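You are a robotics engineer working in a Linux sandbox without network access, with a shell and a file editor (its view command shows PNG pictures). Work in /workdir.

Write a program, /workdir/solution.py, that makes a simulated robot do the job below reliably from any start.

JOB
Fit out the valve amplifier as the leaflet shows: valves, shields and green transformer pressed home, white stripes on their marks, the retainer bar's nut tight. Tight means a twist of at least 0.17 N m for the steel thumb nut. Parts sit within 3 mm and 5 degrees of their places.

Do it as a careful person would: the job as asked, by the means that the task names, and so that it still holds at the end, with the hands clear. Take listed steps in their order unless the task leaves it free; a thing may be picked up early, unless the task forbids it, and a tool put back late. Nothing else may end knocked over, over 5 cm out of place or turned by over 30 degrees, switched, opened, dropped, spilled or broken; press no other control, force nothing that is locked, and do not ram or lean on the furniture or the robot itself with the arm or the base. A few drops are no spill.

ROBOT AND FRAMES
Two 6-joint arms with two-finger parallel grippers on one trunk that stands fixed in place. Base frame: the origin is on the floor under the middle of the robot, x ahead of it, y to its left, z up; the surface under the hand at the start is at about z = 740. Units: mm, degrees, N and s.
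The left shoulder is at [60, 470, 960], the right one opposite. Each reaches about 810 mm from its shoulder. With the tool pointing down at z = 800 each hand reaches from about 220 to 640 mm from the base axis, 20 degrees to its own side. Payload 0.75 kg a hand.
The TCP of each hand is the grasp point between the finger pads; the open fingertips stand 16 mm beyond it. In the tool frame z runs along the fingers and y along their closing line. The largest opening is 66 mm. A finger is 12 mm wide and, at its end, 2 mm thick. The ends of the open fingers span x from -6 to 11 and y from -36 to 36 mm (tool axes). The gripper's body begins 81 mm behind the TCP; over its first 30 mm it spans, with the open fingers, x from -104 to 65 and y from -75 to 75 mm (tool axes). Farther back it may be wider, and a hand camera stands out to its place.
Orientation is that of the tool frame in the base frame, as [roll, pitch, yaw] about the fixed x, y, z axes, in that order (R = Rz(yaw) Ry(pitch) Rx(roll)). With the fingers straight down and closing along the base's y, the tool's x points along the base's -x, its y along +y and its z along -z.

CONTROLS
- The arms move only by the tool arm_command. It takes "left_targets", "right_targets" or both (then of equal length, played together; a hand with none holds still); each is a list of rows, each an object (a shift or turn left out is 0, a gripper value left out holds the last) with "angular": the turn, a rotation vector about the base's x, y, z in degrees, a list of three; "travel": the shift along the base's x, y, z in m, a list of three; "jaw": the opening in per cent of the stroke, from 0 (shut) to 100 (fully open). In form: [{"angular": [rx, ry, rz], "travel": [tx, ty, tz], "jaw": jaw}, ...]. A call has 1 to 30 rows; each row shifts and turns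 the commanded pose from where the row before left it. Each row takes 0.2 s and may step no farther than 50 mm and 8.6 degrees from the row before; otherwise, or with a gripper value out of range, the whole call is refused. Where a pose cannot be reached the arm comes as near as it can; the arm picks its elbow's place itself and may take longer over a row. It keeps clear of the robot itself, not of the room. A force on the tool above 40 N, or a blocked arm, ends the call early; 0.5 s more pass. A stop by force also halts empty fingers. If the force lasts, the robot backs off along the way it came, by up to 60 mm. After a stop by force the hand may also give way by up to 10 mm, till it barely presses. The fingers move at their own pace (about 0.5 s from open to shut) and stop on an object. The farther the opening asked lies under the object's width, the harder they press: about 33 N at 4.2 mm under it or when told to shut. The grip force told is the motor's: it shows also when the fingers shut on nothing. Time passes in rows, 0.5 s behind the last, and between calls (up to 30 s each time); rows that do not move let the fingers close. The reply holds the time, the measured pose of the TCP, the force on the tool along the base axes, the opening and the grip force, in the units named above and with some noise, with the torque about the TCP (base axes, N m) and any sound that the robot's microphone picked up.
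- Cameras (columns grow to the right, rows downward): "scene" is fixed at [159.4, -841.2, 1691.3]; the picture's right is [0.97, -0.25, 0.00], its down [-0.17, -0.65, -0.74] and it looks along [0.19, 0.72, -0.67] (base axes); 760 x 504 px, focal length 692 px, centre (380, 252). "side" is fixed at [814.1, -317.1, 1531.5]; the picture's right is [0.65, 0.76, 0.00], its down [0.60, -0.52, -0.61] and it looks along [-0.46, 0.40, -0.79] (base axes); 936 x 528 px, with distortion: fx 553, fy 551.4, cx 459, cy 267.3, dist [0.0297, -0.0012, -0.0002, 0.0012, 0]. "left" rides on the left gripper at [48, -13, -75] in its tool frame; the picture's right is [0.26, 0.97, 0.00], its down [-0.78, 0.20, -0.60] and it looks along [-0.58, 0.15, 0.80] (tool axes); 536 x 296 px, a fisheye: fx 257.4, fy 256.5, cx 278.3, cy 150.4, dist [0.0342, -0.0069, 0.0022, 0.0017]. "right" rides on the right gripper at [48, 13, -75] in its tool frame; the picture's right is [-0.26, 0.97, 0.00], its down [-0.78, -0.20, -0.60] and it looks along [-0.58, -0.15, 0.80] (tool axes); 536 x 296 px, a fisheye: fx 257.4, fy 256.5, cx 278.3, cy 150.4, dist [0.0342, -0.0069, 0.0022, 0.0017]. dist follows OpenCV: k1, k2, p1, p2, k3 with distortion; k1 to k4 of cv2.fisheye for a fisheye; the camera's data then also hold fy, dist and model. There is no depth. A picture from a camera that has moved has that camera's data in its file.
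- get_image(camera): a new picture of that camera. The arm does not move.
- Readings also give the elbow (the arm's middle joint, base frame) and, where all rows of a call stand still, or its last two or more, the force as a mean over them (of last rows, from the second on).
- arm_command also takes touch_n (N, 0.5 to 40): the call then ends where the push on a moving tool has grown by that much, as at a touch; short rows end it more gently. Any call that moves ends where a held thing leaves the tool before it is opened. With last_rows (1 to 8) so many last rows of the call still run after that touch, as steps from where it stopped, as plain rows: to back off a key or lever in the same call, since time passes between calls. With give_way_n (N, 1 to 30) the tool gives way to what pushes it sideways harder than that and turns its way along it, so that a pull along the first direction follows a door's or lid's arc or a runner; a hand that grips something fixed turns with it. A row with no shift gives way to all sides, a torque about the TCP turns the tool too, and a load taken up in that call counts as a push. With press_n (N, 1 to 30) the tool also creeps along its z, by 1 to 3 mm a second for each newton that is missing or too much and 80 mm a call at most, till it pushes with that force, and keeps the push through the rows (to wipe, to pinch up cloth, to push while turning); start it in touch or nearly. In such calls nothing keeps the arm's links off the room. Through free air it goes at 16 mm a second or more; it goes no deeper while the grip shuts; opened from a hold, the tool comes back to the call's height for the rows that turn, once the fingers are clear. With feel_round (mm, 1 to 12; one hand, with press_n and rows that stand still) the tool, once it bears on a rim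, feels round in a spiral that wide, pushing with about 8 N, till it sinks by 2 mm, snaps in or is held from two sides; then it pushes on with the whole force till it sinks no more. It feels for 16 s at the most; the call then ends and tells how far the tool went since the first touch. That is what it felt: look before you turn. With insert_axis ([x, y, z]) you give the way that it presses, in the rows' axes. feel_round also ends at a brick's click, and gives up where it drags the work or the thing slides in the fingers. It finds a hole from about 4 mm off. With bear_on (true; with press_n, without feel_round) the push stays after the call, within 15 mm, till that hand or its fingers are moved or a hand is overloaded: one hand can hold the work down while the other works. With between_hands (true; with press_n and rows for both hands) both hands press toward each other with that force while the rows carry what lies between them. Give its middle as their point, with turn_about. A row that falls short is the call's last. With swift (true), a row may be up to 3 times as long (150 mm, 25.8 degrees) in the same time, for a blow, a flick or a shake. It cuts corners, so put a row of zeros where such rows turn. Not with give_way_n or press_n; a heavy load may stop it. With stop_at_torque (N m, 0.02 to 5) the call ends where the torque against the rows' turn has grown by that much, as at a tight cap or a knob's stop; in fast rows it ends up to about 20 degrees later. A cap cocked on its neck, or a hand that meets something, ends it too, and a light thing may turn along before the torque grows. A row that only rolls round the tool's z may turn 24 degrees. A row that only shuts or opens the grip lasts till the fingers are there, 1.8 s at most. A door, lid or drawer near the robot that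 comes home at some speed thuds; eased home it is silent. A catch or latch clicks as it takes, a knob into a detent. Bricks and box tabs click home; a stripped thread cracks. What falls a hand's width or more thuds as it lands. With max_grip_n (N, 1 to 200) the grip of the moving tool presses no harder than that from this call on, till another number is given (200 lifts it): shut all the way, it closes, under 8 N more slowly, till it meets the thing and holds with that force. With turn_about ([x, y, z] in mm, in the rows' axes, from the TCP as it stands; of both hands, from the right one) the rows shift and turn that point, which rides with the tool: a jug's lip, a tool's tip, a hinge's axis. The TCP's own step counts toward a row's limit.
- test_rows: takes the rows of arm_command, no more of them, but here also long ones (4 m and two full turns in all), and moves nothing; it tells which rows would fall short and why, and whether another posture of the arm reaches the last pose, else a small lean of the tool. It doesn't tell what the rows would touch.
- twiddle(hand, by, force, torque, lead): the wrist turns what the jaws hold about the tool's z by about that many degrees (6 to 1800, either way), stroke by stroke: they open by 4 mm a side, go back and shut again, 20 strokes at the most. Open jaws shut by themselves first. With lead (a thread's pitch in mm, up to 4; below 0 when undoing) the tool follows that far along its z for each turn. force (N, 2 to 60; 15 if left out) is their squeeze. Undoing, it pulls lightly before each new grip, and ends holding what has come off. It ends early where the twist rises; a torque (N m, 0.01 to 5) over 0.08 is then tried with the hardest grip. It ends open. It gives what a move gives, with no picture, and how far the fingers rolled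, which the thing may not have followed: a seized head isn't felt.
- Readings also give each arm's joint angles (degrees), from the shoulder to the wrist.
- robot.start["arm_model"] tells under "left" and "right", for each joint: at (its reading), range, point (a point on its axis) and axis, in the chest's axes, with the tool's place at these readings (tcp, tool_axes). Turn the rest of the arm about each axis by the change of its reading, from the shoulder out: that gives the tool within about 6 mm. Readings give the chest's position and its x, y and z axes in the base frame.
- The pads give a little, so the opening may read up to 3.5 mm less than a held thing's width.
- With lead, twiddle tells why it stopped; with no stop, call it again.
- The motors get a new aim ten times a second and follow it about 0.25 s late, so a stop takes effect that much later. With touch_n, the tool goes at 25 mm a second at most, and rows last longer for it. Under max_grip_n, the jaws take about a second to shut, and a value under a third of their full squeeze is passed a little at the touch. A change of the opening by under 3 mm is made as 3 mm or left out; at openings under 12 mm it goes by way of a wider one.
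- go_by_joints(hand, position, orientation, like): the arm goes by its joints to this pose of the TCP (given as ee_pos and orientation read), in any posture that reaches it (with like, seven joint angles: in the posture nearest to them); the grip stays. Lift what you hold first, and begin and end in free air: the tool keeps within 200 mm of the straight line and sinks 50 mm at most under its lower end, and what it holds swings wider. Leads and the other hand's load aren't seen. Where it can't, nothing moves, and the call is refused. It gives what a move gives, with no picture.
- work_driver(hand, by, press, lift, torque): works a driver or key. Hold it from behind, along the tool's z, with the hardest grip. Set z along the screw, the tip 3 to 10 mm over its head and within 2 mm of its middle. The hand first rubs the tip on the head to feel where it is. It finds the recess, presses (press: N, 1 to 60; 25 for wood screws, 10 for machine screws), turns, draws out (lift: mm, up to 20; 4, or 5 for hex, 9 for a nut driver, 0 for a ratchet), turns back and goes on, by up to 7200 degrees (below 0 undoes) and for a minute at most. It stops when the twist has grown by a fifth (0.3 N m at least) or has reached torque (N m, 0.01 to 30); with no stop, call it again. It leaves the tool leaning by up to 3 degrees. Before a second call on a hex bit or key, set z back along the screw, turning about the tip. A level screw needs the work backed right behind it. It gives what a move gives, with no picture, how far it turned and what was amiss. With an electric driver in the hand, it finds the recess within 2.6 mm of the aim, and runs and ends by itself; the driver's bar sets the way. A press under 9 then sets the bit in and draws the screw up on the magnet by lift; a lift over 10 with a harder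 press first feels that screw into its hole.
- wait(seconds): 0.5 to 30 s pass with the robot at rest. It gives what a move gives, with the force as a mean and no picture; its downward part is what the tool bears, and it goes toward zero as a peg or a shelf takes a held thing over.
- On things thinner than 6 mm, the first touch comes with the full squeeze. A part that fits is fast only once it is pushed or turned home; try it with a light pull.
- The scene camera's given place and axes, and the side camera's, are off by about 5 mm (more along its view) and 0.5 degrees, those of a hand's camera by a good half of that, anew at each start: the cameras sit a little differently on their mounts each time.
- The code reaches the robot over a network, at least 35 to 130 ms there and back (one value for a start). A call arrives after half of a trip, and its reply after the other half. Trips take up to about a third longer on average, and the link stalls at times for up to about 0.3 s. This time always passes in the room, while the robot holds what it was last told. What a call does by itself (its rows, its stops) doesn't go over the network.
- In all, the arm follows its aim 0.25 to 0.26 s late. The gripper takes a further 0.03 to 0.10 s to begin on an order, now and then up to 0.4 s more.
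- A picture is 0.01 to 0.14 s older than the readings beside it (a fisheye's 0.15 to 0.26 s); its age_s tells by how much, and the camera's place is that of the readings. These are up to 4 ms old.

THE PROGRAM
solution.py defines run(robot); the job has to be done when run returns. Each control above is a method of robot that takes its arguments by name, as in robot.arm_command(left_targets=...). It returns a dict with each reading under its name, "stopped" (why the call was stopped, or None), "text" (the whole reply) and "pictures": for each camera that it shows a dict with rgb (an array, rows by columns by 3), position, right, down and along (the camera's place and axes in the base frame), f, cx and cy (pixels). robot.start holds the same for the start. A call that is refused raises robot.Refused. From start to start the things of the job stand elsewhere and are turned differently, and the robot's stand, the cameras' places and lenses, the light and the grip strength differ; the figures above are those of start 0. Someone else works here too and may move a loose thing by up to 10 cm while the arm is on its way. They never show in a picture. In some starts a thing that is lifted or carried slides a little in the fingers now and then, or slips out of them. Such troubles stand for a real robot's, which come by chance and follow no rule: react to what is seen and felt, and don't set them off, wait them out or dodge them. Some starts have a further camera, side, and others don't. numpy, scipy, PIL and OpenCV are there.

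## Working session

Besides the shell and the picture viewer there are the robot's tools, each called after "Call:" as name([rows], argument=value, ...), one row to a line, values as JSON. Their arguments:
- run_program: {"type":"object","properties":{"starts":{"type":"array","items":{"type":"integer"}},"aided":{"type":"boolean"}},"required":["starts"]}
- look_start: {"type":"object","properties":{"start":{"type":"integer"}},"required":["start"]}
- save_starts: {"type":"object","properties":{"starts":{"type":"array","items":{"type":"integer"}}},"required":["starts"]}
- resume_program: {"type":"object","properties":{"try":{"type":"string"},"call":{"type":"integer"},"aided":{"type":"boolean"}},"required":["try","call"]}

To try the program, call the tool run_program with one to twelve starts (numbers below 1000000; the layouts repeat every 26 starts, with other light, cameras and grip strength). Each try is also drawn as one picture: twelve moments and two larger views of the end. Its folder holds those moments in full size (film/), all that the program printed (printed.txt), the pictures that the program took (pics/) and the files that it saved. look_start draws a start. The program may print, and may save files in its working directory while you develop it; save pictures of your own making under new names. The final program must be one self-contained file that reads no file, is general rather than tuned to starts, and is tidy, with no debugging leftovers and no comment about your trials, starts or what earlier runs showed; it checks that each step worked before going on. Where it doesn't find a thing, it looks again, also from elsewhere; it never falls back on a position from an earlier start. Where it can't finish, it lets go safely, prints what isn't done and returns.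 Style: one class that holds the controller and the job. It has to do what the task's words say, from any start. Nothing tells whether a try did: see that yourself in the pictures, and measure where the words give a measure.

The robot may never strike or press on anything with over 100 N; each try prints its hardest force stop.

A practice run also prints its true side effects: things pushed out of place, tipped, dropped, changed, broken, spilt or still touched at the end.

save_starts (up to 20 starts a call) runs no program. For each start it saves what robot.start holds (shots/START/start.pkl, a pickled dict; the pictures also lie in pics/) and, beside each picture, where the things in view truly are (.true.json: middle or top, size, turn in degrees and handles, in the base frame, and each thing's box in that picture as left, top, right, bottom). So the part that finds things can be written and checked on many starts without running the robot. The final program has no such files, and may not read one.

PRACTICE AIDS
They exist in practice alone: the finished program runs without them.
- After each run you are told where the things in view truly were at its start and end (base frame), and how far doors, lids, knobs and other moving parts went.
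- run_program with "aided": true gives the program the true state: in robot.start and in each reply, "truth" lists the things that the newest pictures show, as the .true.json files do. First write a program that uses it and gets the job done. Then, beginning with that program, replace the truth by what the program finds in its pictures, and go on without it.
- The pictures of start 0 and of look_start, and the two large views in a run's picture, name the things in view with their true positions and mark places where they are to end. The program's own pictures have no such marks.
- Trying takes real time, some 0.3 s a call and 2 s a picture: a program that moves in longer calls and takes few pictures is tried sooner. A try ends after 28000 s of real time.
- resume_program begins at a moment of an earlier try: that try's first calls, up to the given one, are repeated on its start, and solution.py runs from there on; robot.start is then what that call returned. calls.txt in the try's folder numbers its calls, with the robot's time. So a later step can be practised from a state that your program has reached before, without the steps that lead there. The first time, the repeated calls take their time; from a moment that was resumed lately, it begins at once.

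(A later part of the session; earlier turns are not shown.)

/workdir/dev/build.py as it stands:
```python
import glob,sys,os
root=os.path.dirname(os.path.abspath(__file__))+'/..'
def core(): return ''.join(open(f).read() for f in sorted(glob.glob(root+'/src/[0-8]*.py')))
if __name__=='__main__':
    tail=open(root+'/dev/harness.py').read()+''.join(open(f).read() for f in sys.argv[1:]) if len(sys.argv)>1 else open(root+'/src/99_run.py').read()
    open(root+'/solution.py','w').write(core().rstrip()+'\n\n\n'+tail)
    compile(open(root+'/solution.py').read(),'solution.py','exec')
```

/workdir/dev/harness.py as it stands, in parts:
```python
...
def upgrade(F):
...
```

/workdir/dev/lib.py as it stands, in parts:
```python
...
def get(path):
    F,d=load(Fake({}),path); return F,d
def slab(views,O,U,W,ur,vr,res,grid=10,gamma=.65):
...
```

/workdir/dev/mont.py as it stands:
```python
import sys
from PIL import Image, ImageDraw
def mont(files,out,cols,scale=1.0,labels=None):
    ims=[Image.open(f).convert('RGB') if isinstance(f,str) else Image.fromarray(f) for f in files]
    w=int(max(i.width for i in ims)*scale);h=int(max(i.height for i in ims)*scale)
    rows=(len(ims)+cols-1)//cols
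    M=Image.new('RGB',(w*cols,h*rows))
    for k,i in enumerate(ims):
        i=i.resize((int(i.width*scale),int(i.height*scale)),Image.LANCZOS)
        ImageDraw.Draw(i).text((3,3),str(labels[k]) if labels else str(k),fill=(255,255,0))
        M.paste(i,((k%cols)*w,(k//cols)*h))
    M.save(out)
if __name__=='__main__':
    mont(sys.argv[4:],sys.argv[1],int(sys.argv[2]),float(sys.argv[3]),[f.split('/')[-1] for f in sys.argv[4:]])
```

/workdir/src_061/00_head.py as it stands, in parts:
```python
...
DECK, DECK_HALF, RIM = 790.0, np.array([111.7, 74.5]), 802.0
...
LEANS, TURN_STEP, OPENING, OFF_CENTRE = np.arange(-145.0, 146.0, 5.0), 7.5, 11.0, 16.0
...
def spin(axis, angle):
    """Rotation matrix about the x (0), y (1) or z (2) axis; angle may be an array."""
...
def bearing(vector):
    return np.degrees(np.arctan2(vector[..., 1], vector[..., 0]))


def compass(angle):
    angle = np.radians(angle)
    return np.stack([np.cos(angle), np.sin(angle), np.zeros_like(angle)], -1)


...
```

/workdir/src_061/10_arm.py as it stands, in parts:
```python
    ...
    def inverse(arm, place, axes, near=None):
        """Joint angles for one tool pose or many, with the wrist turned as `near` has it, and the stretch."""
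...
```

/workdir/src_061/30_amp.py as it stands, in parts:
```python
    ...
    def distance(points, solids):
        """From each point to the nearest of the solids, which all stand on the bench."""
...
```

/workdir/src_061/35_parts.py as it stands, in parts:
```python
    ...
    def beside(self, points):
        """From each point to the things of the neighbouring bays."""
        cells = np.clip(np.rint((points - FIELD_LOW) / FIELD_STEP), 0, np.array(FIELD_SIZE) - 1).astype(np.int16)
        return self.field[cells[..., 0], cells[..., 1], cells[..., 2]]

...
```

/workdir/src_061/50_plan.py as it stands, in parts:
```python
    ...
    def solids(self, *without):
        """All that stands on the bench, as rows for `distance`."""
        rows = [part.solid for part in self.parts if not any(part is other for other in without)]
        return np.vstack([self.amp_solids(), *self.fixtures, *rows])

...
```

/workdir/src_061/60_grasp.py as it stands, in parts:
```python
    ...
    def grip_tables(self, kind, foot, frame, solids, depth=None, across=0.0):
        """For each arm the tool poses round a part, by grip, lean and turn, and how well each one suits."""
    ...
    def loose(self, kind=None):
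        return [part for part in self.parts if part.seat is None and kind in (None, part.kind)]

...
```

```bash
cd /workdir; sed -n 80,200p src/00_head.py; grep -n "def amp_solids" -A22 src/30_amp.py; grep -n "def distance" -A16 src/*.py; cat src/05_init.py; grep -n "def upgrade" -A14 dev/harness.py
```

```text
def spin(axis, angle):
    """Rotation matrix about the x (0), y (1) or z (2) axis; angle may be an array."""
    angle = np.radians(angle)
    i, j = (axis + 1) % 3, (axis + 2) % 3
    matrix = np.zeros(np.shape(angle) + (3, 3))
    matrix[..., axis, axis] = 1.0
    matrix[..., i, i] = matrix[..., j, j] = np.cos(angle)
    matrix[..., j, i] = np.sin(angle)
    matrix[..., i, j] = -np.sin(angle)
    return matrix


def twist(vector):
    return cv2.Rodrigues(np.radians(np.asarray(vector, float)))[0]


def untwist(matrix):
    return Rotation.from_matrix(matrix).as_rotvec(degrees=True)


def attitude(heading, lean):
    """Tool axes with the fingers level with each other, pointing `lean` away from straight down."""
    return spin(2, heading) @ spin(1, -np.asarray(lean, float)) @ np.diag([-1.0, 1.0, -1.0])


def wrap(angle):
    return (angle + 180.0) % 360.0 - 180.0


def unit(vectors):
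    return vectors / (np.linalg.norm(vectors, axis=-1, keepdims=True) + 1e-12)


def bearing(vector):
    return np.degrees(np.arctan2(vector[..., 1], vector[..., 0]))


def compass(angle):
    angle = np.radians(angle)
    return np.stack([np.cos(angle), np.sin(angle), np.zeros_like(angle)], -1)


def rings(*circles, at=0.0):
    """Points on level circles, each given by its radius and height."""
    return np.vstack([radius * compass(np.arange(0.0, 360.0, 7.5)) + (at, 0.0, z) for radius, z in circles])


def slab(half_x, half_y, *heights):
    return np.array([(x, y, z) for x in (-half_x, half_x) for y in (-half_y, half_y) for z in heights])


# How the things look, as convex pieces: points, the layer that is higher inside, edge points, slack in mm.
# Glass and mirrors have edges of either sign; a valve's cap comes first, as it hides what lies behind it.
LOOKS = {
    "small": [(rings((10.1, 44.0), (7.5, 50.0), (1.5, 52.8)), "edge", 32, 0.1), (rings((10.4, 7.0), (10.4, 44.0)), "edge", 40, 0.1),
              (rings((6.0, 15.0), (6.0, 39.0)), "edge", 28, 1.0), (rings((6.0, 15.0), (6.0, 39.0)), "-light", 16, 1.0),
              (rings((4.5, 51.4), (1.5, 52.8)), "-edge", 16, 3.0)],
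    "large": [(rings(*((15.5 * np.cos(a), 79.0 + 15.5 * np.sin(a)) for a in np.linspace(0.0, 1.5, 9))), "edge", 32, 0.1),
              (rings((15.8, 33.0), (15.8, 79.0)), "edge", 32, 0.1), (rings((9.5, 31.0), (9.5, 79.0)), "-light", 16, 2.0),
              (rings((16.5, 11.0), (16.5, 31.0)), "-light", 24, 0.1), (rings((16.5, 11.0), (16.5, 31.0)), "edge", 24, 0.1)],
    "green": [(rings((16.5, 11.0), (16.5, 61.0)), "green", 48, 0.1)],
    "shield": [(rings((13.8, 0.0), (13.8, 64.5), (12.3, 66.0)), "any", 32, 0.2), (rings((12.3, 66.0)), "any", 16, 0.2), (rings((5.65, 66.0)), "-light", 24, 0.0)],
    "nut": [(rings((12.0, 4.0), (12.0, 14.0)), "any", 20, 0.3), (rings((11.7, 14.0)), "any", 16, 0.3), (rings((3.0, 14.0)), "-light", 16, 0.1)],
    "bar": [(slab(BAR_HALF, 17.0, 0.0, 8.0), "warm", 48, 0.1), (rings((13.0, 8.0), at=-37.0), "any", 12, 0.1),
            (rings((13.0, 8.0), at=37.0), "any", 12, 0.1), (rings((3.3, 8.0)), "-light", 8, 0.1)],
    "rack": [(slab(105.0, 55.0, 0.0, 22.0), "warm", 64, 0.5)],
}
# The stripes on the keyed parts: radii, heights, degrees to clear ground beside them, and how squarely they must be seen.
STRIPES = {"large": [(16.7, np.linspace(14.0, 28.0, 6), 13, 0.4), (16.0, np.linspace(48.0, 72.0, 6), 11, 0.9)],
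           "green": [(16.7, np.linspace(20.0, 56.0, 6), 13, 0.4), (np.linspace(9.0, 14.0, 6), 61.0, 22, 0.35)]}
# What gives a thing away: the height of a spot on its axis, a layer, its least value there, and the step of the search.
TELLTALES = {"small": (33.0, "-light", 0.17, 2.5), "large": (22.0, "-light", 0.25, 3.0), "green": (40.0, "green", 0.25, 4.0),
             "shield": (66.0, "-light", 0.3, 2.5), "nut": (14.0, "-light", 0.2, 1.5), "bar": (8.0, "warm", 0.4, 4.0), "rack": (22.0, "warm", 0.55, 8.0)}


class Fitter:
    """The controller and the job."""

7:    def amp_solids(self, amp=None):
8-        """Rows of x, y, yaw, half length, half width, corner radius and top."""
9-        yaw = bearing((amp or self.amp)[1][:, 0])
10-        shapes = [((0, 1), *DECK_HALF, 0, DECK), (POST, 0, 0, 5.0, POST_SHOULDER), (POST, 0, 0, 3.0, POST_TOP), (MAINS, *MAINS_CORE), (MAINS, *MAINS_BELLS)]
11-        shapes += [(spot, 0, 0, RINGS[kind][1], RIM) for kind, spots in SOCKETS.items() for spot in spots]
12-        return np.array([[*self.on_amp(*spot, DECK, amp)[:2], yaw, *rest] for spot, *rest in shapes])
13-
14-    @staticmethod
15-    def distance(points, solids):
16-        """From each point to the nearest of the solids, which all stand on the bench."""
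17-        xs, ys, zs = np.moveaxis(points, -1, 0).astype(np.float32, order="C")
18-        nearest = np.full(xs.shape, 99.0, np.float32)
19-        for x, y, yaw, half_x, half_y, radius, top in np.array(solids).tolist():
20-            dx, dy, above = xs - x, ys - y, zs - top
21-            if half_x or half_y:
22-                cos, sin = compass(yaw)[:2].tolist()
23-                dx, dy = np.abs(dx * cos + dy * sin) - half_x, np.abs(dy * cos - dx * sin) - half_y
24-                aside = np.sqrt(np.maximum(dx, 0) ** 2 + np.maximum(dy, 0) ** 2) + np.minimum(np.maximum(dx, dy), 0) - radius
25-            else:
26-                aside = np.sqrt(dx * dx + dy * dy) - radius
27-            outside = np.sqrt(np.maximum(aside, 0) ** 2 + np.maximum(above, 0) ** 2)
28-            nearest = np.minimum(nearest, outside + np.minimum(np.maximum(aside, above), 0))
29-        return nearest
src/30_amp.py:15:    def distance(points, solids):
src/30_amp.py-16-        """From each point to the nearest of the solids, which all stand on the bench."""
src/30_amp.py-17-        xs, ys, zs = np.moveaxis(points, -1, 0).astype(np.float32, order="C")
src/30_amp.py-18-        nearest = np.full(xs.shape, 99.0, np.float32)
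src/30_amp.py-19-        for x, y, yaw, half_x, half_y, radius, top in np.array(solids).tolist():
src/30_amp.py-20-            dx, dy, above = xs - x, ys - y, zs - top
src/30_amp.py-21-            if half_x or half_y:
src/30_amp.py-22-                cos, sin = compass(yaw)[:2].tolist()
src/30_amp.py-23-                dx, dy = np.abs(dx * cos + dy * sin) - half_x, np.abs(dy * cos - dx * sin) - half_y
src/30_amp.py-24-                aside = np.sqrt(np.maximum(dx, 0) ** 2 + np.maximum(dy, 0) ** 2) + np.minimum(np.maximum(dx, dy), 0) - radius
src/30_amp.py-25-            else:
src/30_amp.py-26-                aside = np.sqrt(dx * dx + dy * dy) - radius
src/30_amp.py-27-            outside = np.sqrt(np.maximum(aside, 0) ** 2 + np.maximum(above, 0) ** 2)
src/30_amp.py-28-            nearest = np.minimum(nearest, outside + np.minimum(np.maximum(aside, above), 0))
src/30_amp.py-29-        return nearest
src/30_amp.py-30-
src/30_amp.py-31-    @staticmethod
    def __init__(self, robot):
        self.robot = robot
        self.arms = {side: self.make_arm(side) for side in SIDES}
        self.body, self.outlines = self.body_cloud(), {}
        self.amp, self.sightings = None, []
        self.middle, self.front, self.near, self.back = 0.0, 240.0, 330.0, 700.0
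        self.parts, self.fixtures, self.field = [], [], np.full(FIELD_SIZE, 99.0, np.float32)
        self.lost, self.rounds, self.pops, self.failures = [], 0, [], {}
        self.take_readings(robot.start)

253:def upgrade(F):
254-    for k, v in dict(lost=[], rounds=0, failures={}, near=getattr(F, "front", 240) + 35).items(): F.__dict__.setdefault(k, v)
255-    F.pops = []
256-    for p in F.parts:
257-        if not hasattr(p, 'doubt'): p.doubt = 5. if p.stripe_known else np.inf
258-        p.doubt = min(p.doubt, GUESS)
259-        for k, v in dict(seat=p.home, others=None, turned=0., tried=[], merit=0., sense=0.3).items(): p.__dict__.setdefault(k, v)
260-    for a in F.arms.values():
261-        a.__dict__.setdefault('amp', F.amp)
262-        if not hasattr(a, 'view'): a.view = [s.view for s in F.sightings if s.view.arm is a][-1]
263-def here():
264-    return int(os.getcwd().split('start')[-1].split('_')[0])
```

```bash
cd /workdir/dev; export PYTHONPATH=$PYTHONPATH:.; cat > t60.py <<'E'
from lib import *
F,d=get('/workdir/runs/064_start32/m8.pkl'); upgrade(F)
print(F.fixtures, F.amp[0], F.back)
def show_best(F,part,tabs,tag):
    for t in tabs:
        i=np.unravel_index(t.merit.argmax(),t.merit.shape)
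        if t.merit[i]<-60: continue
        A=t.axes[i]; P=t.places[i]
        print(tag,t.arm.side,'merit %.1f'%t.merit[i],'grip',i[0],'LEAN',LEANS[i[1]],'zdir bearing %.0f pitch %.0f roll %.0f'%(bearing(A[:,2]),np.degrees(np.arcsin(-A[2,2])),np.degrees(np.arcsin(A[2,1]))),'stretch %.0f'%F.inverse(t.arm,P,A)[1],'xz %.2f'%A[2,0])
small=[p for p in F.loose('small')][0]; large=F.loose('large')[0]
print(small.foot,small.frame[:,2],large.foot)
rack=F.fixtures[0].copy()
for shift in (0,15,25,35):
    F.fixtures[0]=rack.copy(); F.fixtures[0][:2]+=shift*compass(rack[2]+90)[:2]*-np.sign(compass(rack[2]+90)[1])
    so=F.solids(small)
    for skew in (-30,15,22,30,38):
        mid=small.foot+30*small.frame[:,2]; R=spin(2,skew)
        across=(10.4/np.cos(np.radians(skew))+8*np.tan(np.radians(abs(skew))))-10.4
        # widen the opening only
        old=OPENING; globals()['OPENING']=old+2*across
        tabs=F.grip_tables('small',mid+R@(small.foot-mid),R@small.frame,so,10.5)
        globals()['OPENING']=old
        show_best(F,small,tabs,f'shift {shift} skew {skew}')
F,d=get('/workdir/runs/064_start32/m0.pkl'); upgrade(F)
large=max(F.loose('large'),key=lambda p:p.foot[0])
for depth in (12,6,0.01,-6,-12,-18):
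    for turn in (0,2.5,5):
        show_best(F,large,F.grip_tables('large',large.foot,large.frame@spin(2,turn),F.solids(large),depth),f'depth {depth} turn {turn}')
E
time python3 t60.py
```

```text
[array([526.45, -66.33, 171.41, 105.  ,  55.  ,   0.  , 762.  ]), array([ 340.87, -127.64,   92.08,   20.  ,   24.  ,    0.  ,  753.  ])] [526.43 149.33 790.  ] 736.0
[583.63  -8.14 752.36] [ 0.99 -0.15 -0.06] [645.73  59.18 739.9 ]
shift 0 skew -30 left merit -42.5 grip 0 LEAN 145.0 zdir bearing -28 pitch 37 roll 15 stretch 577 xz -0.75
shift 0 skew 15 left merit -49.6 grip 0 LEAN -125.0 zdir bearing -37 pitch 43 roll 37 stretch 582 xz 0.40
shift 0 skew 15 right merit -22.2 grip 0 LEAN 135.0 zdir bearing 22 pitch 47 roll 15 stretch 583 xz -0.64
shift 0 skew 22 right merit -19.6 grip 0 LEAN 140.0 zdir bearing 20 pitch 43 roll 8 stretch 578 xz -0.72
shift 0 skew 30 right merit -18.7 grip 0 LEAN 140.0 zdir bearing 21 pitch 44 roll 0 stretch 578 xz -0.72
shift 0 skew 38 right merit -16.4 grip 0 LEAN 140.0 zdir bearing 23 pitch 43 roll -7 stretch 575 xz -0.72
shift 15 skew -30 left merit -42.5 grip 0 LEAN 145.0 zdir bearing -28 pitch 37 roll 15 stretch 577 xz -0.75
shift 15 skew 15 left merit -49.6 grip 0 LEAN -125.0 zdir bearing -37 pitch 43 roll 37 stretch 582 xz 0.40
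shift 15 skew 15 right merit -16.5 grip 0 LEAN 135.0 zdir bearing 22 pitch 47 roll 15 stretch 583 xz -0.64
shift 15 skew 22 right merit -15.2 grip 0 LEAN 140.0 zdir bearing 20 pitch 43 roll 8 stretch 578 xz -0.72
shift 15 skew 30 right merit -10.6 grip 0 LEAN 140.0 zdir bearing 21 pitch 44 roll 0 stretch 578 xz -0.72
shift 15 skew 38 right merit -10.1 grip 0 LEAN 140.0 zdir bearing 29 pitch 44 roll 0 stretch 571 xz -0.72
shift 25 skew -30 left merit -42.5 grip 0 LEAN 145.0 zdir bearing -28 pitch 37 roll 15 stretch 577 xz -0.75
shift 25 skew 15 left merit -49.6 grip 0 LEAN -125.0 zdir bearing -37 pitch 43 roll 37 stretch 582 xz 0.40
shift 25 skew 15 right merit -13.9 grip 0 LEAN 135.0 zdir bearing 22 pitch 47 roll 15 stretch 583 xz -0.64
shift 25 skew 22 right merit -12.9 grip 0 LEAN 130.0 zdir bearing 32 pitch 51 roll 15 stretch 588 xz -0.57
shift 25 skew 30 right merit -8.9 grip 0 LEAN 135.0 zdir bearing 29 pitch 48 roll 8 stretch 581 xz -0.65
shift 25 skew 38 right merit -7.8 grip 0 LEAN 135.0 zdir bearing 29 pitch 49 roll 0 stretch 583 xz -0.66
shift 35 skew -30 left merit -42.5 grip 0 LEAN 145.0 zdir bearing -28 pitch 37 roll 15 stretch 577 xz -0.75
shift 35 skew 15 left merit -49.6 grip 0 LEAN -125.0 zdir bearing -37 pitch 43 roll 37 stretch 582 xz 0.40
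shift 35 skew 15 right merit -10.0 grip 0 LEAN 135.0 zdir bearing 22 pitch 47 roll 15 stretch 583 xz -0.64
shift 35 skew 22 right merit -9.0 grip 0 LEAN 130.0 zdir bearing 32 pitch 51 roll 15 stretch 588 xz -0.57
shift 35 skew 30 right merit -6.6 grip 0 LEAN 135.0 zdir bearing 29 pitch 48 roll 8 stretch 581 xz -0.65
shift 35 skew 38 right merit -3.9 grip 0 LEAN 135.0 zdir bearing 29 pitch 49 roll 0 stretch 583 xz -0.66
depth 12 turn 0 left merit -8.5 grip 1 LEAN 45.0 zdir bearing -56 pitch 45 roll 0 stretch 583 xz -0.71
depth 12 turn 2.5 left merit -8.1 grip 0 LEAN 45.0 zdir bearing -16 pitch 45 roll 0 stretch 580 xz -0.71
depth 12 turn 5 left merit -8.8 grip 0 LEAN 40.0 zdir bearing -14 pitch 50 roll 0 stretch 595 xz -0.64
depth 6 turn 0 left merit -9.1 grip 1 LEAN 55.0 zdir bearing -56 pitch 35 roll 0 stretch 567 xz -0.82
depth 6 turn 2.5 left merit -7.9 grip 2 LEAN 45.0 zdir bearing -16 pitch 45 roll 0 stretch 583 xz -0.71
depth 6 turn 5 left merit -7.4 grip 2 LEAN 40.0 zdir bearing -14 pitch 50 roll 0 stretch 598 xz -0.64
depth 0.01 turn 0 left merit -8.5 grip 1 LEAN 45.0 zdir bearing -11 pitch 45 roll 0 stretch 593 xz -0.71
depth 0.01 turn 2.5 left merit -8.8 grip 2 LEAN 50.0 zdir bearing -16 pitch 40 roll 0 stretch 576 xz -0.77
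depth 0.01 turn 5 left merit -7.1 grip 1 LEAN 45.0 zdir bearing -14 pitch 45 roll 0 stretch 590 xz -0.71
depth -6 turn 0 left merit -6.7 grip 2 LEAN 45.0 zdir bearing -11 pitch 45 roll 0 stretch 596 xz -0.71
depth -6 turn 2.5 left merit -9.1 grip 1 LEAN 50.0 zdir bearing -61 pitch 40 roll 0 stretch 591 xz -0.76
depth -6 turn 5 left merit -8.3 grip 2 LEAN 50.0 zdir bearing -14 pitch 40 roll 0 stretch 583 xz -0.77
depth -12 turn 0 left merit -10.2 grip 2 LEAN 55.0 zdir bearing -64 pitch 35 roll 0 stretch 590 xz -0.82
depth -12 turn 2.5 left merit -9.4 grip 2 LEAN 55.0 zdir bearing -61 pitch 35 roll 0 stretch 586 xz -0.82
depth -12 turn 5 left merit -9.9 grip 2 LEAN 50.0 zdir bearing -14 pitch 40 roll 0 stretch 588 xz -0.77
depth -18 turn 0 left merit -14.5 grip 2 LEAN 55.0 zdir bearing -56 pitch 35 roll 0 stretch 584 xz -0.82
depth -18 turn 2.5 left merit -15.8 grip 2 LEAN 50.0 zdir bearing -16 pitch 40 roll 0 stretch 589 xz -0.77
depth -18 turn 5 left merit -11.2 grip 2 LEAN 55.0 zdir bearing -59 pitch 35 roll 0 stretch 587 xz -0.82
real	0m2.674s
user	0m2.245s
sys	0m0.213s
```

```bash
cd /workdir/dev; export PYTHONPATH=$PYTHONPATH:.; cat > t61.py <<'E'
from lib import *
F,d=get('/workdir/runs/064_start32/m0.pkl'); upgrade(F)
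large=max(F.loose('large'),key=lambda p:p.foot[0]); amp=F.amp
def best():
    return max(t.merit.max() for turn in (0,3.75) for t in F.grip_tables('large',large.foot,large.frame@spin(2,turn),F.solids(large)))
for r in (10,20,30):
    out=[]
    for a in range(0,360,45):
        F.amp=(amp[0]+r*compass(float(a)),amp[1])
        pts=F.amp[0]+slab(*DECK_HALF,-20)@F.amp[1].T
        pts=np.vstack([p+(q-p)*s for p in pts for q in pts for s in np.linspace(0,1,12)])
        out.append('%d:%.1f(%.0f)'%(a,best(),min(F.beside(pts).min(),F.distance(pts,[*F.fixtures,*[p.solid for p in F.parts]]).min())))
    print(r,*out)
for t in (-15,-10,-5,5,10,15):
    F.amp=(amp[0],spin(2,t)@amp[1]); print('turn',t,best())
E
time python3 t61.py; ls ../runs | grep -i "^05[5-9]"; ls e1[0-9].py e2*.py 2>/dev/null; grep -l "pull\|drag" e*.py
```

```text
055_start93
056_start93
057_start29
058_start29
059_start29
e10.py
e11.py
e12.py
e13.py
e14.py
e15.py
e16.py
e17.py
e18.py
e19.py
e2.py
e20.pyTraceback (most recent call last):
  File "/workdir/dev/t61.py", line 10, in <module>
    pts=F.amp[0]+slab(*DECK_HALF,-20)@F.amp[1].T
                 ~~~~^^^^^^^^^^^^^^^^
TypeError: slab() missing 4 required positional arguments: 'W', 'ur', 'vr', and 'res'

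real	0m0.692s
user	0m0.682s
sys	0m0.077s
```

```bash
cd /workdir/dev; export PYTHONPATH=$PYTHONPATH:.; sed -i 's/slab(\*DECK_HALF,-20)/np.array([(x*111.7,y*74.5,-20) for x in (-1,1) for y in (-1,1)])/' t61.py; time python3 t61.py; cat e19.py e20.py; cat ../runs/05[56]_start93/printed.txt | cut -c1-220 | tail -40; grep -l "pull\|drag" ../runs/0[45]*/printed.txt ../runs/0[45]*/solution.py | head
```

```text
10 0:-9.0(14) 45:-6.4(15) 90:-0.9(15) 135:-2.3(15) 180:-2.5(21) 225:-6.1(26) 270:-9.3(23) 315:-11.2(16)
20 0:-12.4(4) 45:-5.6(7) 90:4.2(3) 135:3.7(9) 180:4.3(20) 225:-1.8(18) 270:-10.8(15) 315:-15.5(10)
30 0:-13.8(-5) 45:-4.3(2) 90:5.7(-3) 135:4.6(3) 180:6.3(10) 225:1.9(12) 270:-11.0(8) 315:-16.2(4)
turn -15 -3.4596863107226574
turn -10 -6.5758601382537165
turn -5 -7.173379545412404
turn 5 -6.535905905144257
turn 10 -5.300663582368851
turn 15 -3.5786594476798967
def checkpoint(robot):
    import glob, re
    t = robot.start['t']; best = None
    for p in sorted(glob.glob(f'/workdir/runs/*_start{here()}/printed.txt'), reverse=True):
        for name, call, tt in re.findall(r'dump (\S+) call (\d+) t (\S+)', open(p).read()):
            if abs(float(tt) - t) < .051: return load(robot, os.path.dirname(p) + f'/{name}.pkl')

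def run(robot):
    watch(); F, d = checkpoint(robot); upgrade(F); del d
    spot = next(s for k, s in F.failures if k == 'shield' and not F.filled(k, s))
    move = F.next_move('shield', spot); arm = move.arm; F.take(move); F.lift(arm)
    part, shoulder = arm.holds, SHAPES["small"].home + SHAPES["small"].height - 5.5
    F.line_up(arm, spot, shoulder + 3.0)
    point, axes, rim = part.inside[0], F.tool_pose(arm)[1], F.on_amp(*spot, RIM, arm.amp)
    F.aim_over(arm, point, F.on_amp(*spot, shoulder, arm.amp))
    F.touch_down(arm, point, F.on_amp(*spot, shoulder - 2.0, arm.amp), False)
    R = spin(2, bearing(axes[:, 1]) - 90); F.target = None
    def tr(o):
        keep = (arm.joints, F.reply); F.take_readings(o)
        print('      ', F.robot.n, 'foot', fmt((F.spot(arm, point) - rim) @ R), 'tq1 %.1f' % (tq_of(F, arm) / STIFFNESS)[1], fmt((F.target - rim) @ R) if F.target is not None else ''); arm.joints, F.reply = keep
    F.robot.trace = tr; rng = np.random.default_rng(1); pics = []
    for k in range(7):
        print('TRIAL'); F.target = None
        F.lower(arm, point, rim + 2.0 * UP, axes)
        s = F.slopes(arm, rim)[:, 1]
        F.settle(arm, point, rim + s / s[2] * (F.spot(arm, point) - rim)[2], 0.6, 2.5)
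        print('HOP', F.hop(arm, point, rim)); F.target = None
        if k < 2: pics.append(F.look(arm))
        F.move(arm, rim + 30 * UP - axes @ point, axes, 6.0, rest=2)
    dump(F, 'x', views=pics)
def checkpoint(robot):
    return load(robot,'/workdir/runs/047_start29/m13.pkl')
def run(robot):
    watch(); F,d=checkpoint(robot); upgrade(F); del d
    n=F.loose('nut')[0]; F.put_at(n,np.array([635.4,162.4,740.]),np.eye(3)); arm=F.arms['left']; F.set_jaw(arm,66)
    for tilt,off,head,lean in ((0,-16,-47.5,20),(0,-16,-43,20),(0,-16,-52,20),(-10,-16,-42.5,22.5),(-20,-9,-40,25),(-30,9,57.5,-27.5)):
        axes=spin(2,head*1.)@spin(0,tilt*1.)@attitude(0.,lean); pad=np.array([3.,off,13]); goal=n.foot+10*UP
        try:
            F.travel(arm,F.joints_for(arm,goal+75*UP-axes@pad,axes),rest=1); F.settle(arm,pad,goal+75*UP,2.,8.)
            ok=F.lower(arm,pad,goal,axes); print('RESULT',tilt,off,head,lean,ok,fmt(F.spot(arm,pad)-goal),F.reply['left_force'],fmt(untwist(F.tool_pose(arm)[1]@axes.T)))
            F.look(arm); F.robot.get_image(camera='scene'); print([t['centre'] for t in F.robot.truth if 'nut' in t['name'] or 'ampl' in t['name']])
        except Trouble as e: print('RESULT',tilt,off,head,lean,e)
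        F.rise(arm,850.)
    dump(F,'m1',views=Log.views)
before [('retainer bar', [341.0, -229.0, 756.0], -97.0, 0), ('small valve', [382.0, -224.0, 750.0], 128.0, 90), ('wooden rest', [340.0, -229.0, 746.0], -10.0, 0)]
.9, 1181.1]
right joints allow a turn about the tool's z of: [150.0, -190.0]
chest position: [-0.1, 0.0, 959.8]
chest axes: [[1.0, 0.0, 0.0001], [0.0, 1.0, 0.0], [-0.0001, 0.0, 1.0]]
heard: thud, thud
after [('retainer bar', [164.0, -138.0, 26.0], -80.0, 157), ('small valve', [381.0, -223.0, 751.0], 117.0, 90)]
before [('retainer bar', [341.0, -229.0, 756.0], -97.0, 0), ('small valve', [382.0, -224.0, 750.0], 128.0, 90), ('wooden rest', [340.0, -229.0, 746.0], -10.0, 0)]
21.8 3.9 st axes: [[1.0, 0.0, 0.0], [0.0, 1.0, 0.0], [0.0, 0.0, 1.0]]
after [('retainer bar', [340.0, -229.0, 756.0], -97.0, 0), ('small valve', [382.0, -224.0, 750.0], 127.0, 90), ('wooden rest', [339.0, -229.0, 746.0], -10.0, 0)]
21.8 4.0 st axes: [[1.0, 0.0, 0.0], [0.0, 1.0, 0.0], [0.0, 0.0, 1.0]]
after [('retainer bar', [340.0, -229.0, 756.0], -97.0, 0), ('small valve', [382.0, -224.0, 750.0], 127.0, 90), ('wooden rest', [339.0, -229.0, 746.0], -10.0, 0)]
19.7 32.7 st axes: [[1.0, 0.0, 0.0], [0.0, 1.0, 0.0], [0.0, 0.0, 1.0]]
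after [('retainer bar', [335.0, -227.0, 756.0], -96.0, 0), ('small valve', [381.0, -224.0, 750.0], 122.0, 90), ('wooden rest', [336.0, -228.0, 746.0], -10.0, 0)]
19.7 33.5 st axes: [[1.0, 0.0, 0.0], [0.0, 1.0, 0.0], [0.0, 0.0, 1.0]]
after [('retainer bar', [332.0, -228.0, 756.0], -101.0, 0), ('small valve', [375.0, -230.0, 776.0], 122.0, 92), ('wooden rest', [333.0, -230.0, 746.0], -15.0, 0)]
../runs/046_start4/printed.txt
../runs/045_start4/solution.py
../runs/046_start4/solution.py
../runs/057_start29/solution.py
../runs/058_start29/solution.py
real	0m4.527s
user	0m3.924s
sys	0m0.470s
```

```bash
cd /workdir; grep -n "pull\|drag" runs/046_start4/printed.txt runs/046_start4/solution.py runs/057_start29/solution.py | cut -c1-200 | head -20; cat runs/057_start29/printed.txt | cut -c1-220 | head -30; cat runs/058_start29/printed.txt | cut -c1-220 | head -30; grep -n "^def run" -A22 runs/058_start29/solution.py | tail -26
```

```text
runs/046_start4/printed.txt:32:pull3      #521 t853.9 pad [482.26  37.34 856.58] lean 25.4 roll 0.2 head -85.0 F [-5.2  4.1 -7.6] tq -3.3 -2.5 Tz 0.16 Tt -0.08 gap 31.6 32.1  
runs/046_start4/printed.txt:34:pull6      #523 t855.1 pad [482.65  37.33 857.27] lean 25.5 roll 0.2 head -84.8 F [ 5.1 -4.7 -7.3] tq -4.8 -1.8 Tz -0.07 Tt -0.02 gap 31.6 32.0  
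runs/046_start4/printed.txt:36:pull9      #525 t856.3 pad [485.66  34.09 871.66] lean 26.9 roll 1.4 head -84.4 F [ 0.2 -0.9 -6.7] tq -3.9 -2.1 Tz -0.02 Tt -0.03 gap 31.6 31.6  
runs/046_start4/printed.txt:38:pull12     #527 t857.5 pad [487.67  30.98 879.62] lean 27.9 roll 1.8 head -84.3 F [ 0.3  0.2 -6.8] tq -3.9 -2.2 Tz -0.07 Tt 0.05 gap 31.6 32.2  
runs/046_start4/printed.txt:40:pull15     #529 t858.8 pad [490.2   29.31 889.06] lean 28.8 roll 2.5 head -84.0 F [ 1.1 -0.5 -7.6] tq -4.5 -2.4 Tz -0.09 Tt -0.02 gap 31.6 31.4  
runs/046_start4/printed.txt:42:pull18     #531 t860.0 pad [491.73  26.34 900.2 ] lean 30.2 roll 3.1 head -83.7 F [ 8.3 -7.6 -5. ] tq -4.4 -1.1 Tz -0.14 Tt 0.01 gap 31.6 31.9  
runs/046_start4/printed.txt:44:pull21     #533 t861.2 pad [493.25  25.23 910.25] lean 31.2 roll 3.8 head -83.6 F [ 9.9 -8.9 -5.1] tq -4.7 -0.9 Tz -0.10 Tt -0.02 gap 31.6 32.0  
runs/046_start4/printed.txt:46:pull24     #535 t862.4 pad [494.48  22.68 920.29] lean 32.6 roll 4.4 head -83.1 F [11.4 -8.7 -2.1] tq -3.3 -0.1 Tz -0.12 Tt 0.07 gap 31.6 31.9  
runs/046_start4/solution.py:2306:            F.send(arm, [base + F.strain(arm, foot, -f) - FRICTION * (0, 1, 0, 0, 0, 0)], rest=2); show(F, arm, f'pull{f}'); print(fmt(F.spot(arm, p.inside[0]) - foot)
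runs/057_start29/solution.py:1888:        """Takes the amplifier by its mains transformer and slides it a little way, pulling no harder than it needs."""
dump m0 call 616 t 869.9
  #616 next_move(0) ==== nut (37.0, 41.0): nut at [639.,162.,740.] left merit -10.0 lean 20 head -53 h 17 aside [328.,3.,740.] t 870
  #616 way_to_draw(0) [-1.  0.  0.]
  #619 sight_again(0) fit 0.76 share 0.80 n 229 off [2.,-1.2,-1.4] [0.2,0.1,0.]
  #625 sight_again(0) fit 0.66 share 0.74 n 254 off [1.9,-0.4,-1.1] [0.1,-0.,-0.1]
  draw_amp raised: the fingers did not close on the mains transformer
  advance raised: the fingers did not close on the mains transformer
thumb nut: the fingers did not close on the mains transformer
dump m1 call 630 t 889.5
  #630 next_move(0) ==== nut (37.0, 41.0): nut at [639.,162.,740.] left merit -10.0 lean 20 head -53 h 17 aside [328.,3.,740.] t 890
  #630 way_to_draw(0) [-1.  0.  0.]
  #633 sight_again(0) fit 0.76 share 0.79 n 228 off [2.3,-0.7,-1.4] [0.1,0.,-0.2]
  #639 sight_again(0) fit 0.70 share 0.73 n 259 off [1.9,-0.2,-1.] [0.1,0.,-0.3]
  draw_amp raised: the fingers did not close on the mains transformer
  advance raised: the fingers did not close on the mains transformer
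thumb nut: the fingers did not close on the mains transformer
dump m2 call 643 t 907.7
  #643 next_move(0) ==== nut (37.0, 41.0): nut at [639.,162.,740.] left merit -10.0 lean 20 head -53 h 17 aside [328.,3.,740.] t 908
  #643 way_to_draw(0) [-1.  0.  0.]
  #646 sight_again(0) fit 0.77 share 0.82 n 235 off [2.7,-1.2,-1.5] [0.1,0.,-0.2]
  #652 sight_again(0) fit 0.69 share 0.70 n 243 off [2.6,-1.9,-2.] [0.2,-0.,-0.4]
  draw_amp raised: the fingers did not close on the mains transformer
  advance raised: the fingers did not close on the mains transformer
thumb nut: the fingers did not close on the mains transformer
dump m3 call 658 t 928.0
  #658 next_move(0) ==== nut (37.0, 41.0): nut at [639.,162.,740.] left merit -10.0 lean 20 head -53 h 17 aside [328.,3.,740.] t 928
  #658 way_to_draw(0) [-1.  0.  0.]
  #661 sight_again(0) fit 0.68 share 0.82 n 233 off [2.,0.6,-0.6] [0.1,0.1,-0.3]
  #667 sight_again(0) fit 0.67 share 0.72 n 256 off [2.,0.9,-0.5] [0.1,0.,-0.4]
  draw_amp raised: the fingers did not close on the mains transformer
dump m0 call 616 t 869.9
  #616 next_move(0) ==== nut (37.0, 41.0): nut at [639.,162.,740.] left merit -10.0 lean 20 head -53 h 17 aside [328.,3.,740.] t 870
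  #616 way_to_draw(0) [-1.  0.  0.]
  #619 sight_again(0) fit 0.69 share 0.80 n 227 off [1.4,0.3,-0.6] [0.1,0.1,0.1]
  #625 sight_again(0) fit 0.63 share 0.70 n 252 off [1.3,0.1,-0.6] [-0.1,0.2,0.1]
  #626 strain(0) 10.0 at [539.7,195.4,834.7] F [3.6, -1.6, 9.1]
   STOPPED 627 stopped in row 3 (left hand): the force on the tool passed its limit at 40 N (the readings
  #630 draw_amp(14) [499.7,117.4,790.]
  #630 advance(14) state vaam:822/-89 reba:888/-88 lava:840/-89 lava:840/-89 grtr:823/-88 vash:823 vash:823 vash:823
dump m1 call 630 t 889.3
  #702 follow_amp(0) [499.7,117.4,790.] -88.6 share 0.73 true [([501.0, 114.0, 822.0], -89.0)]
  #702 confirm(0) v31 score 0.99 moved [-4.9,1.4,0.] z 740.0 tilt [0.1,-0.1]
  #702 look_again(72) nut[635.,163.,740.]0.99
  #702 next_move(0) ==== nut (37.0, 41.0): nut at [635.,163.,740.] left merit -11.0 lean 20 head -52 h 17 aside [328.,3.,740.] t 972
  #705 confirm(0) v32 score 0.99 moved [0.7,-0.6,-0.1] z 740.0 tilt [0.1,-0.1]
  #709 settle(3) MISS [-0.2,2.4,-1.5]
  #712 touch_down(2) [7.1,-3.1,13.6]
  #713 lower(4) False [9.6,-10.9,29.]
  advance raised: the fingers met something over a thumb nut
thumb nut: the fingers met something over a thumb nut
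dump m2 call 714 t 994.1
  #714 next_move(0) ==== nut (37.0, 41.0): nut at [635.,162.,740.] left merit -12.2 lean 20 head -52 h 17 aside [328.,3.,740.] t 994
  #717 confirm(0) v0 score 1.00 moved [0.1,-0.,-0.] z 740.0 tilt [0.1,-0.2]
  #720 touch_down(1) [4.3,0.7,0.4]
   STOPPED 722 stopped in row 3 (left hand): the force on the tool passed its limit at 40 N (the readings
  lower raised: the left arm was stopped: stopped in row 3 (left hand): the force on the tool passed its limit at 40 N (the readings are from after the stop); the commanded pose is now the measured one
  advance raised: the left arm was stopped: stopped in row 3 (left hand): the force on the tool passed its limit at 40 N (the readings are from after the stop); the commanded pose is now the measured one
thumb nut: the left arm was stopped: stopped in row 3 (left hand): the force on the tool passed its limit at 40 N (the readings are from after the stop); the commanded pose is now the measured one
dump m3 call 723 t 1009.4
  #723 next_move(0) ==== nut (37.0, 41.0): nut at [635.,162.,740.] left merit -13.8 lean 20 head -52 h 17 aside [328.,3.,740.] t 1009
2516:def run(robot):
2517-    watch(); t0 = time.time()
2518-    if robot.start['t'] > 1:
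2519-        F, d = checkpoint(robot); upgrade(F)
2520-        if not F.parts: F.take_stock(d['views'])
2521-        if not F.failures: F.failures = dict.fromkeys(d['steps'], 0)
2522-        F.failures = dict.fromkeys(F.failures, 0)
2523-        del d
2524-    else:
2525-        F = Fitter(Spy(robot)); Log.quiet = True; views = F.survey(); dump(F, 'survey', views=views); Log.quiet = False; Log.views = []
2526-        F.take_stock(views); del views
2527-    try:
2528-        F.work()
2529-    except Exception:
2530-        traceback.print_exc()
2531-    dump(F, f'm{Log.k}', views=Log.views)
2532-    F.withdraw()
2533-    print('END', {k: v for k, v in F.failures.items() if v}, 'left', [s for s in F.failures if not F.filled(*s)], 'real %.0f cpu %.0f' % (time.time() - t0, time.process_time()))
```

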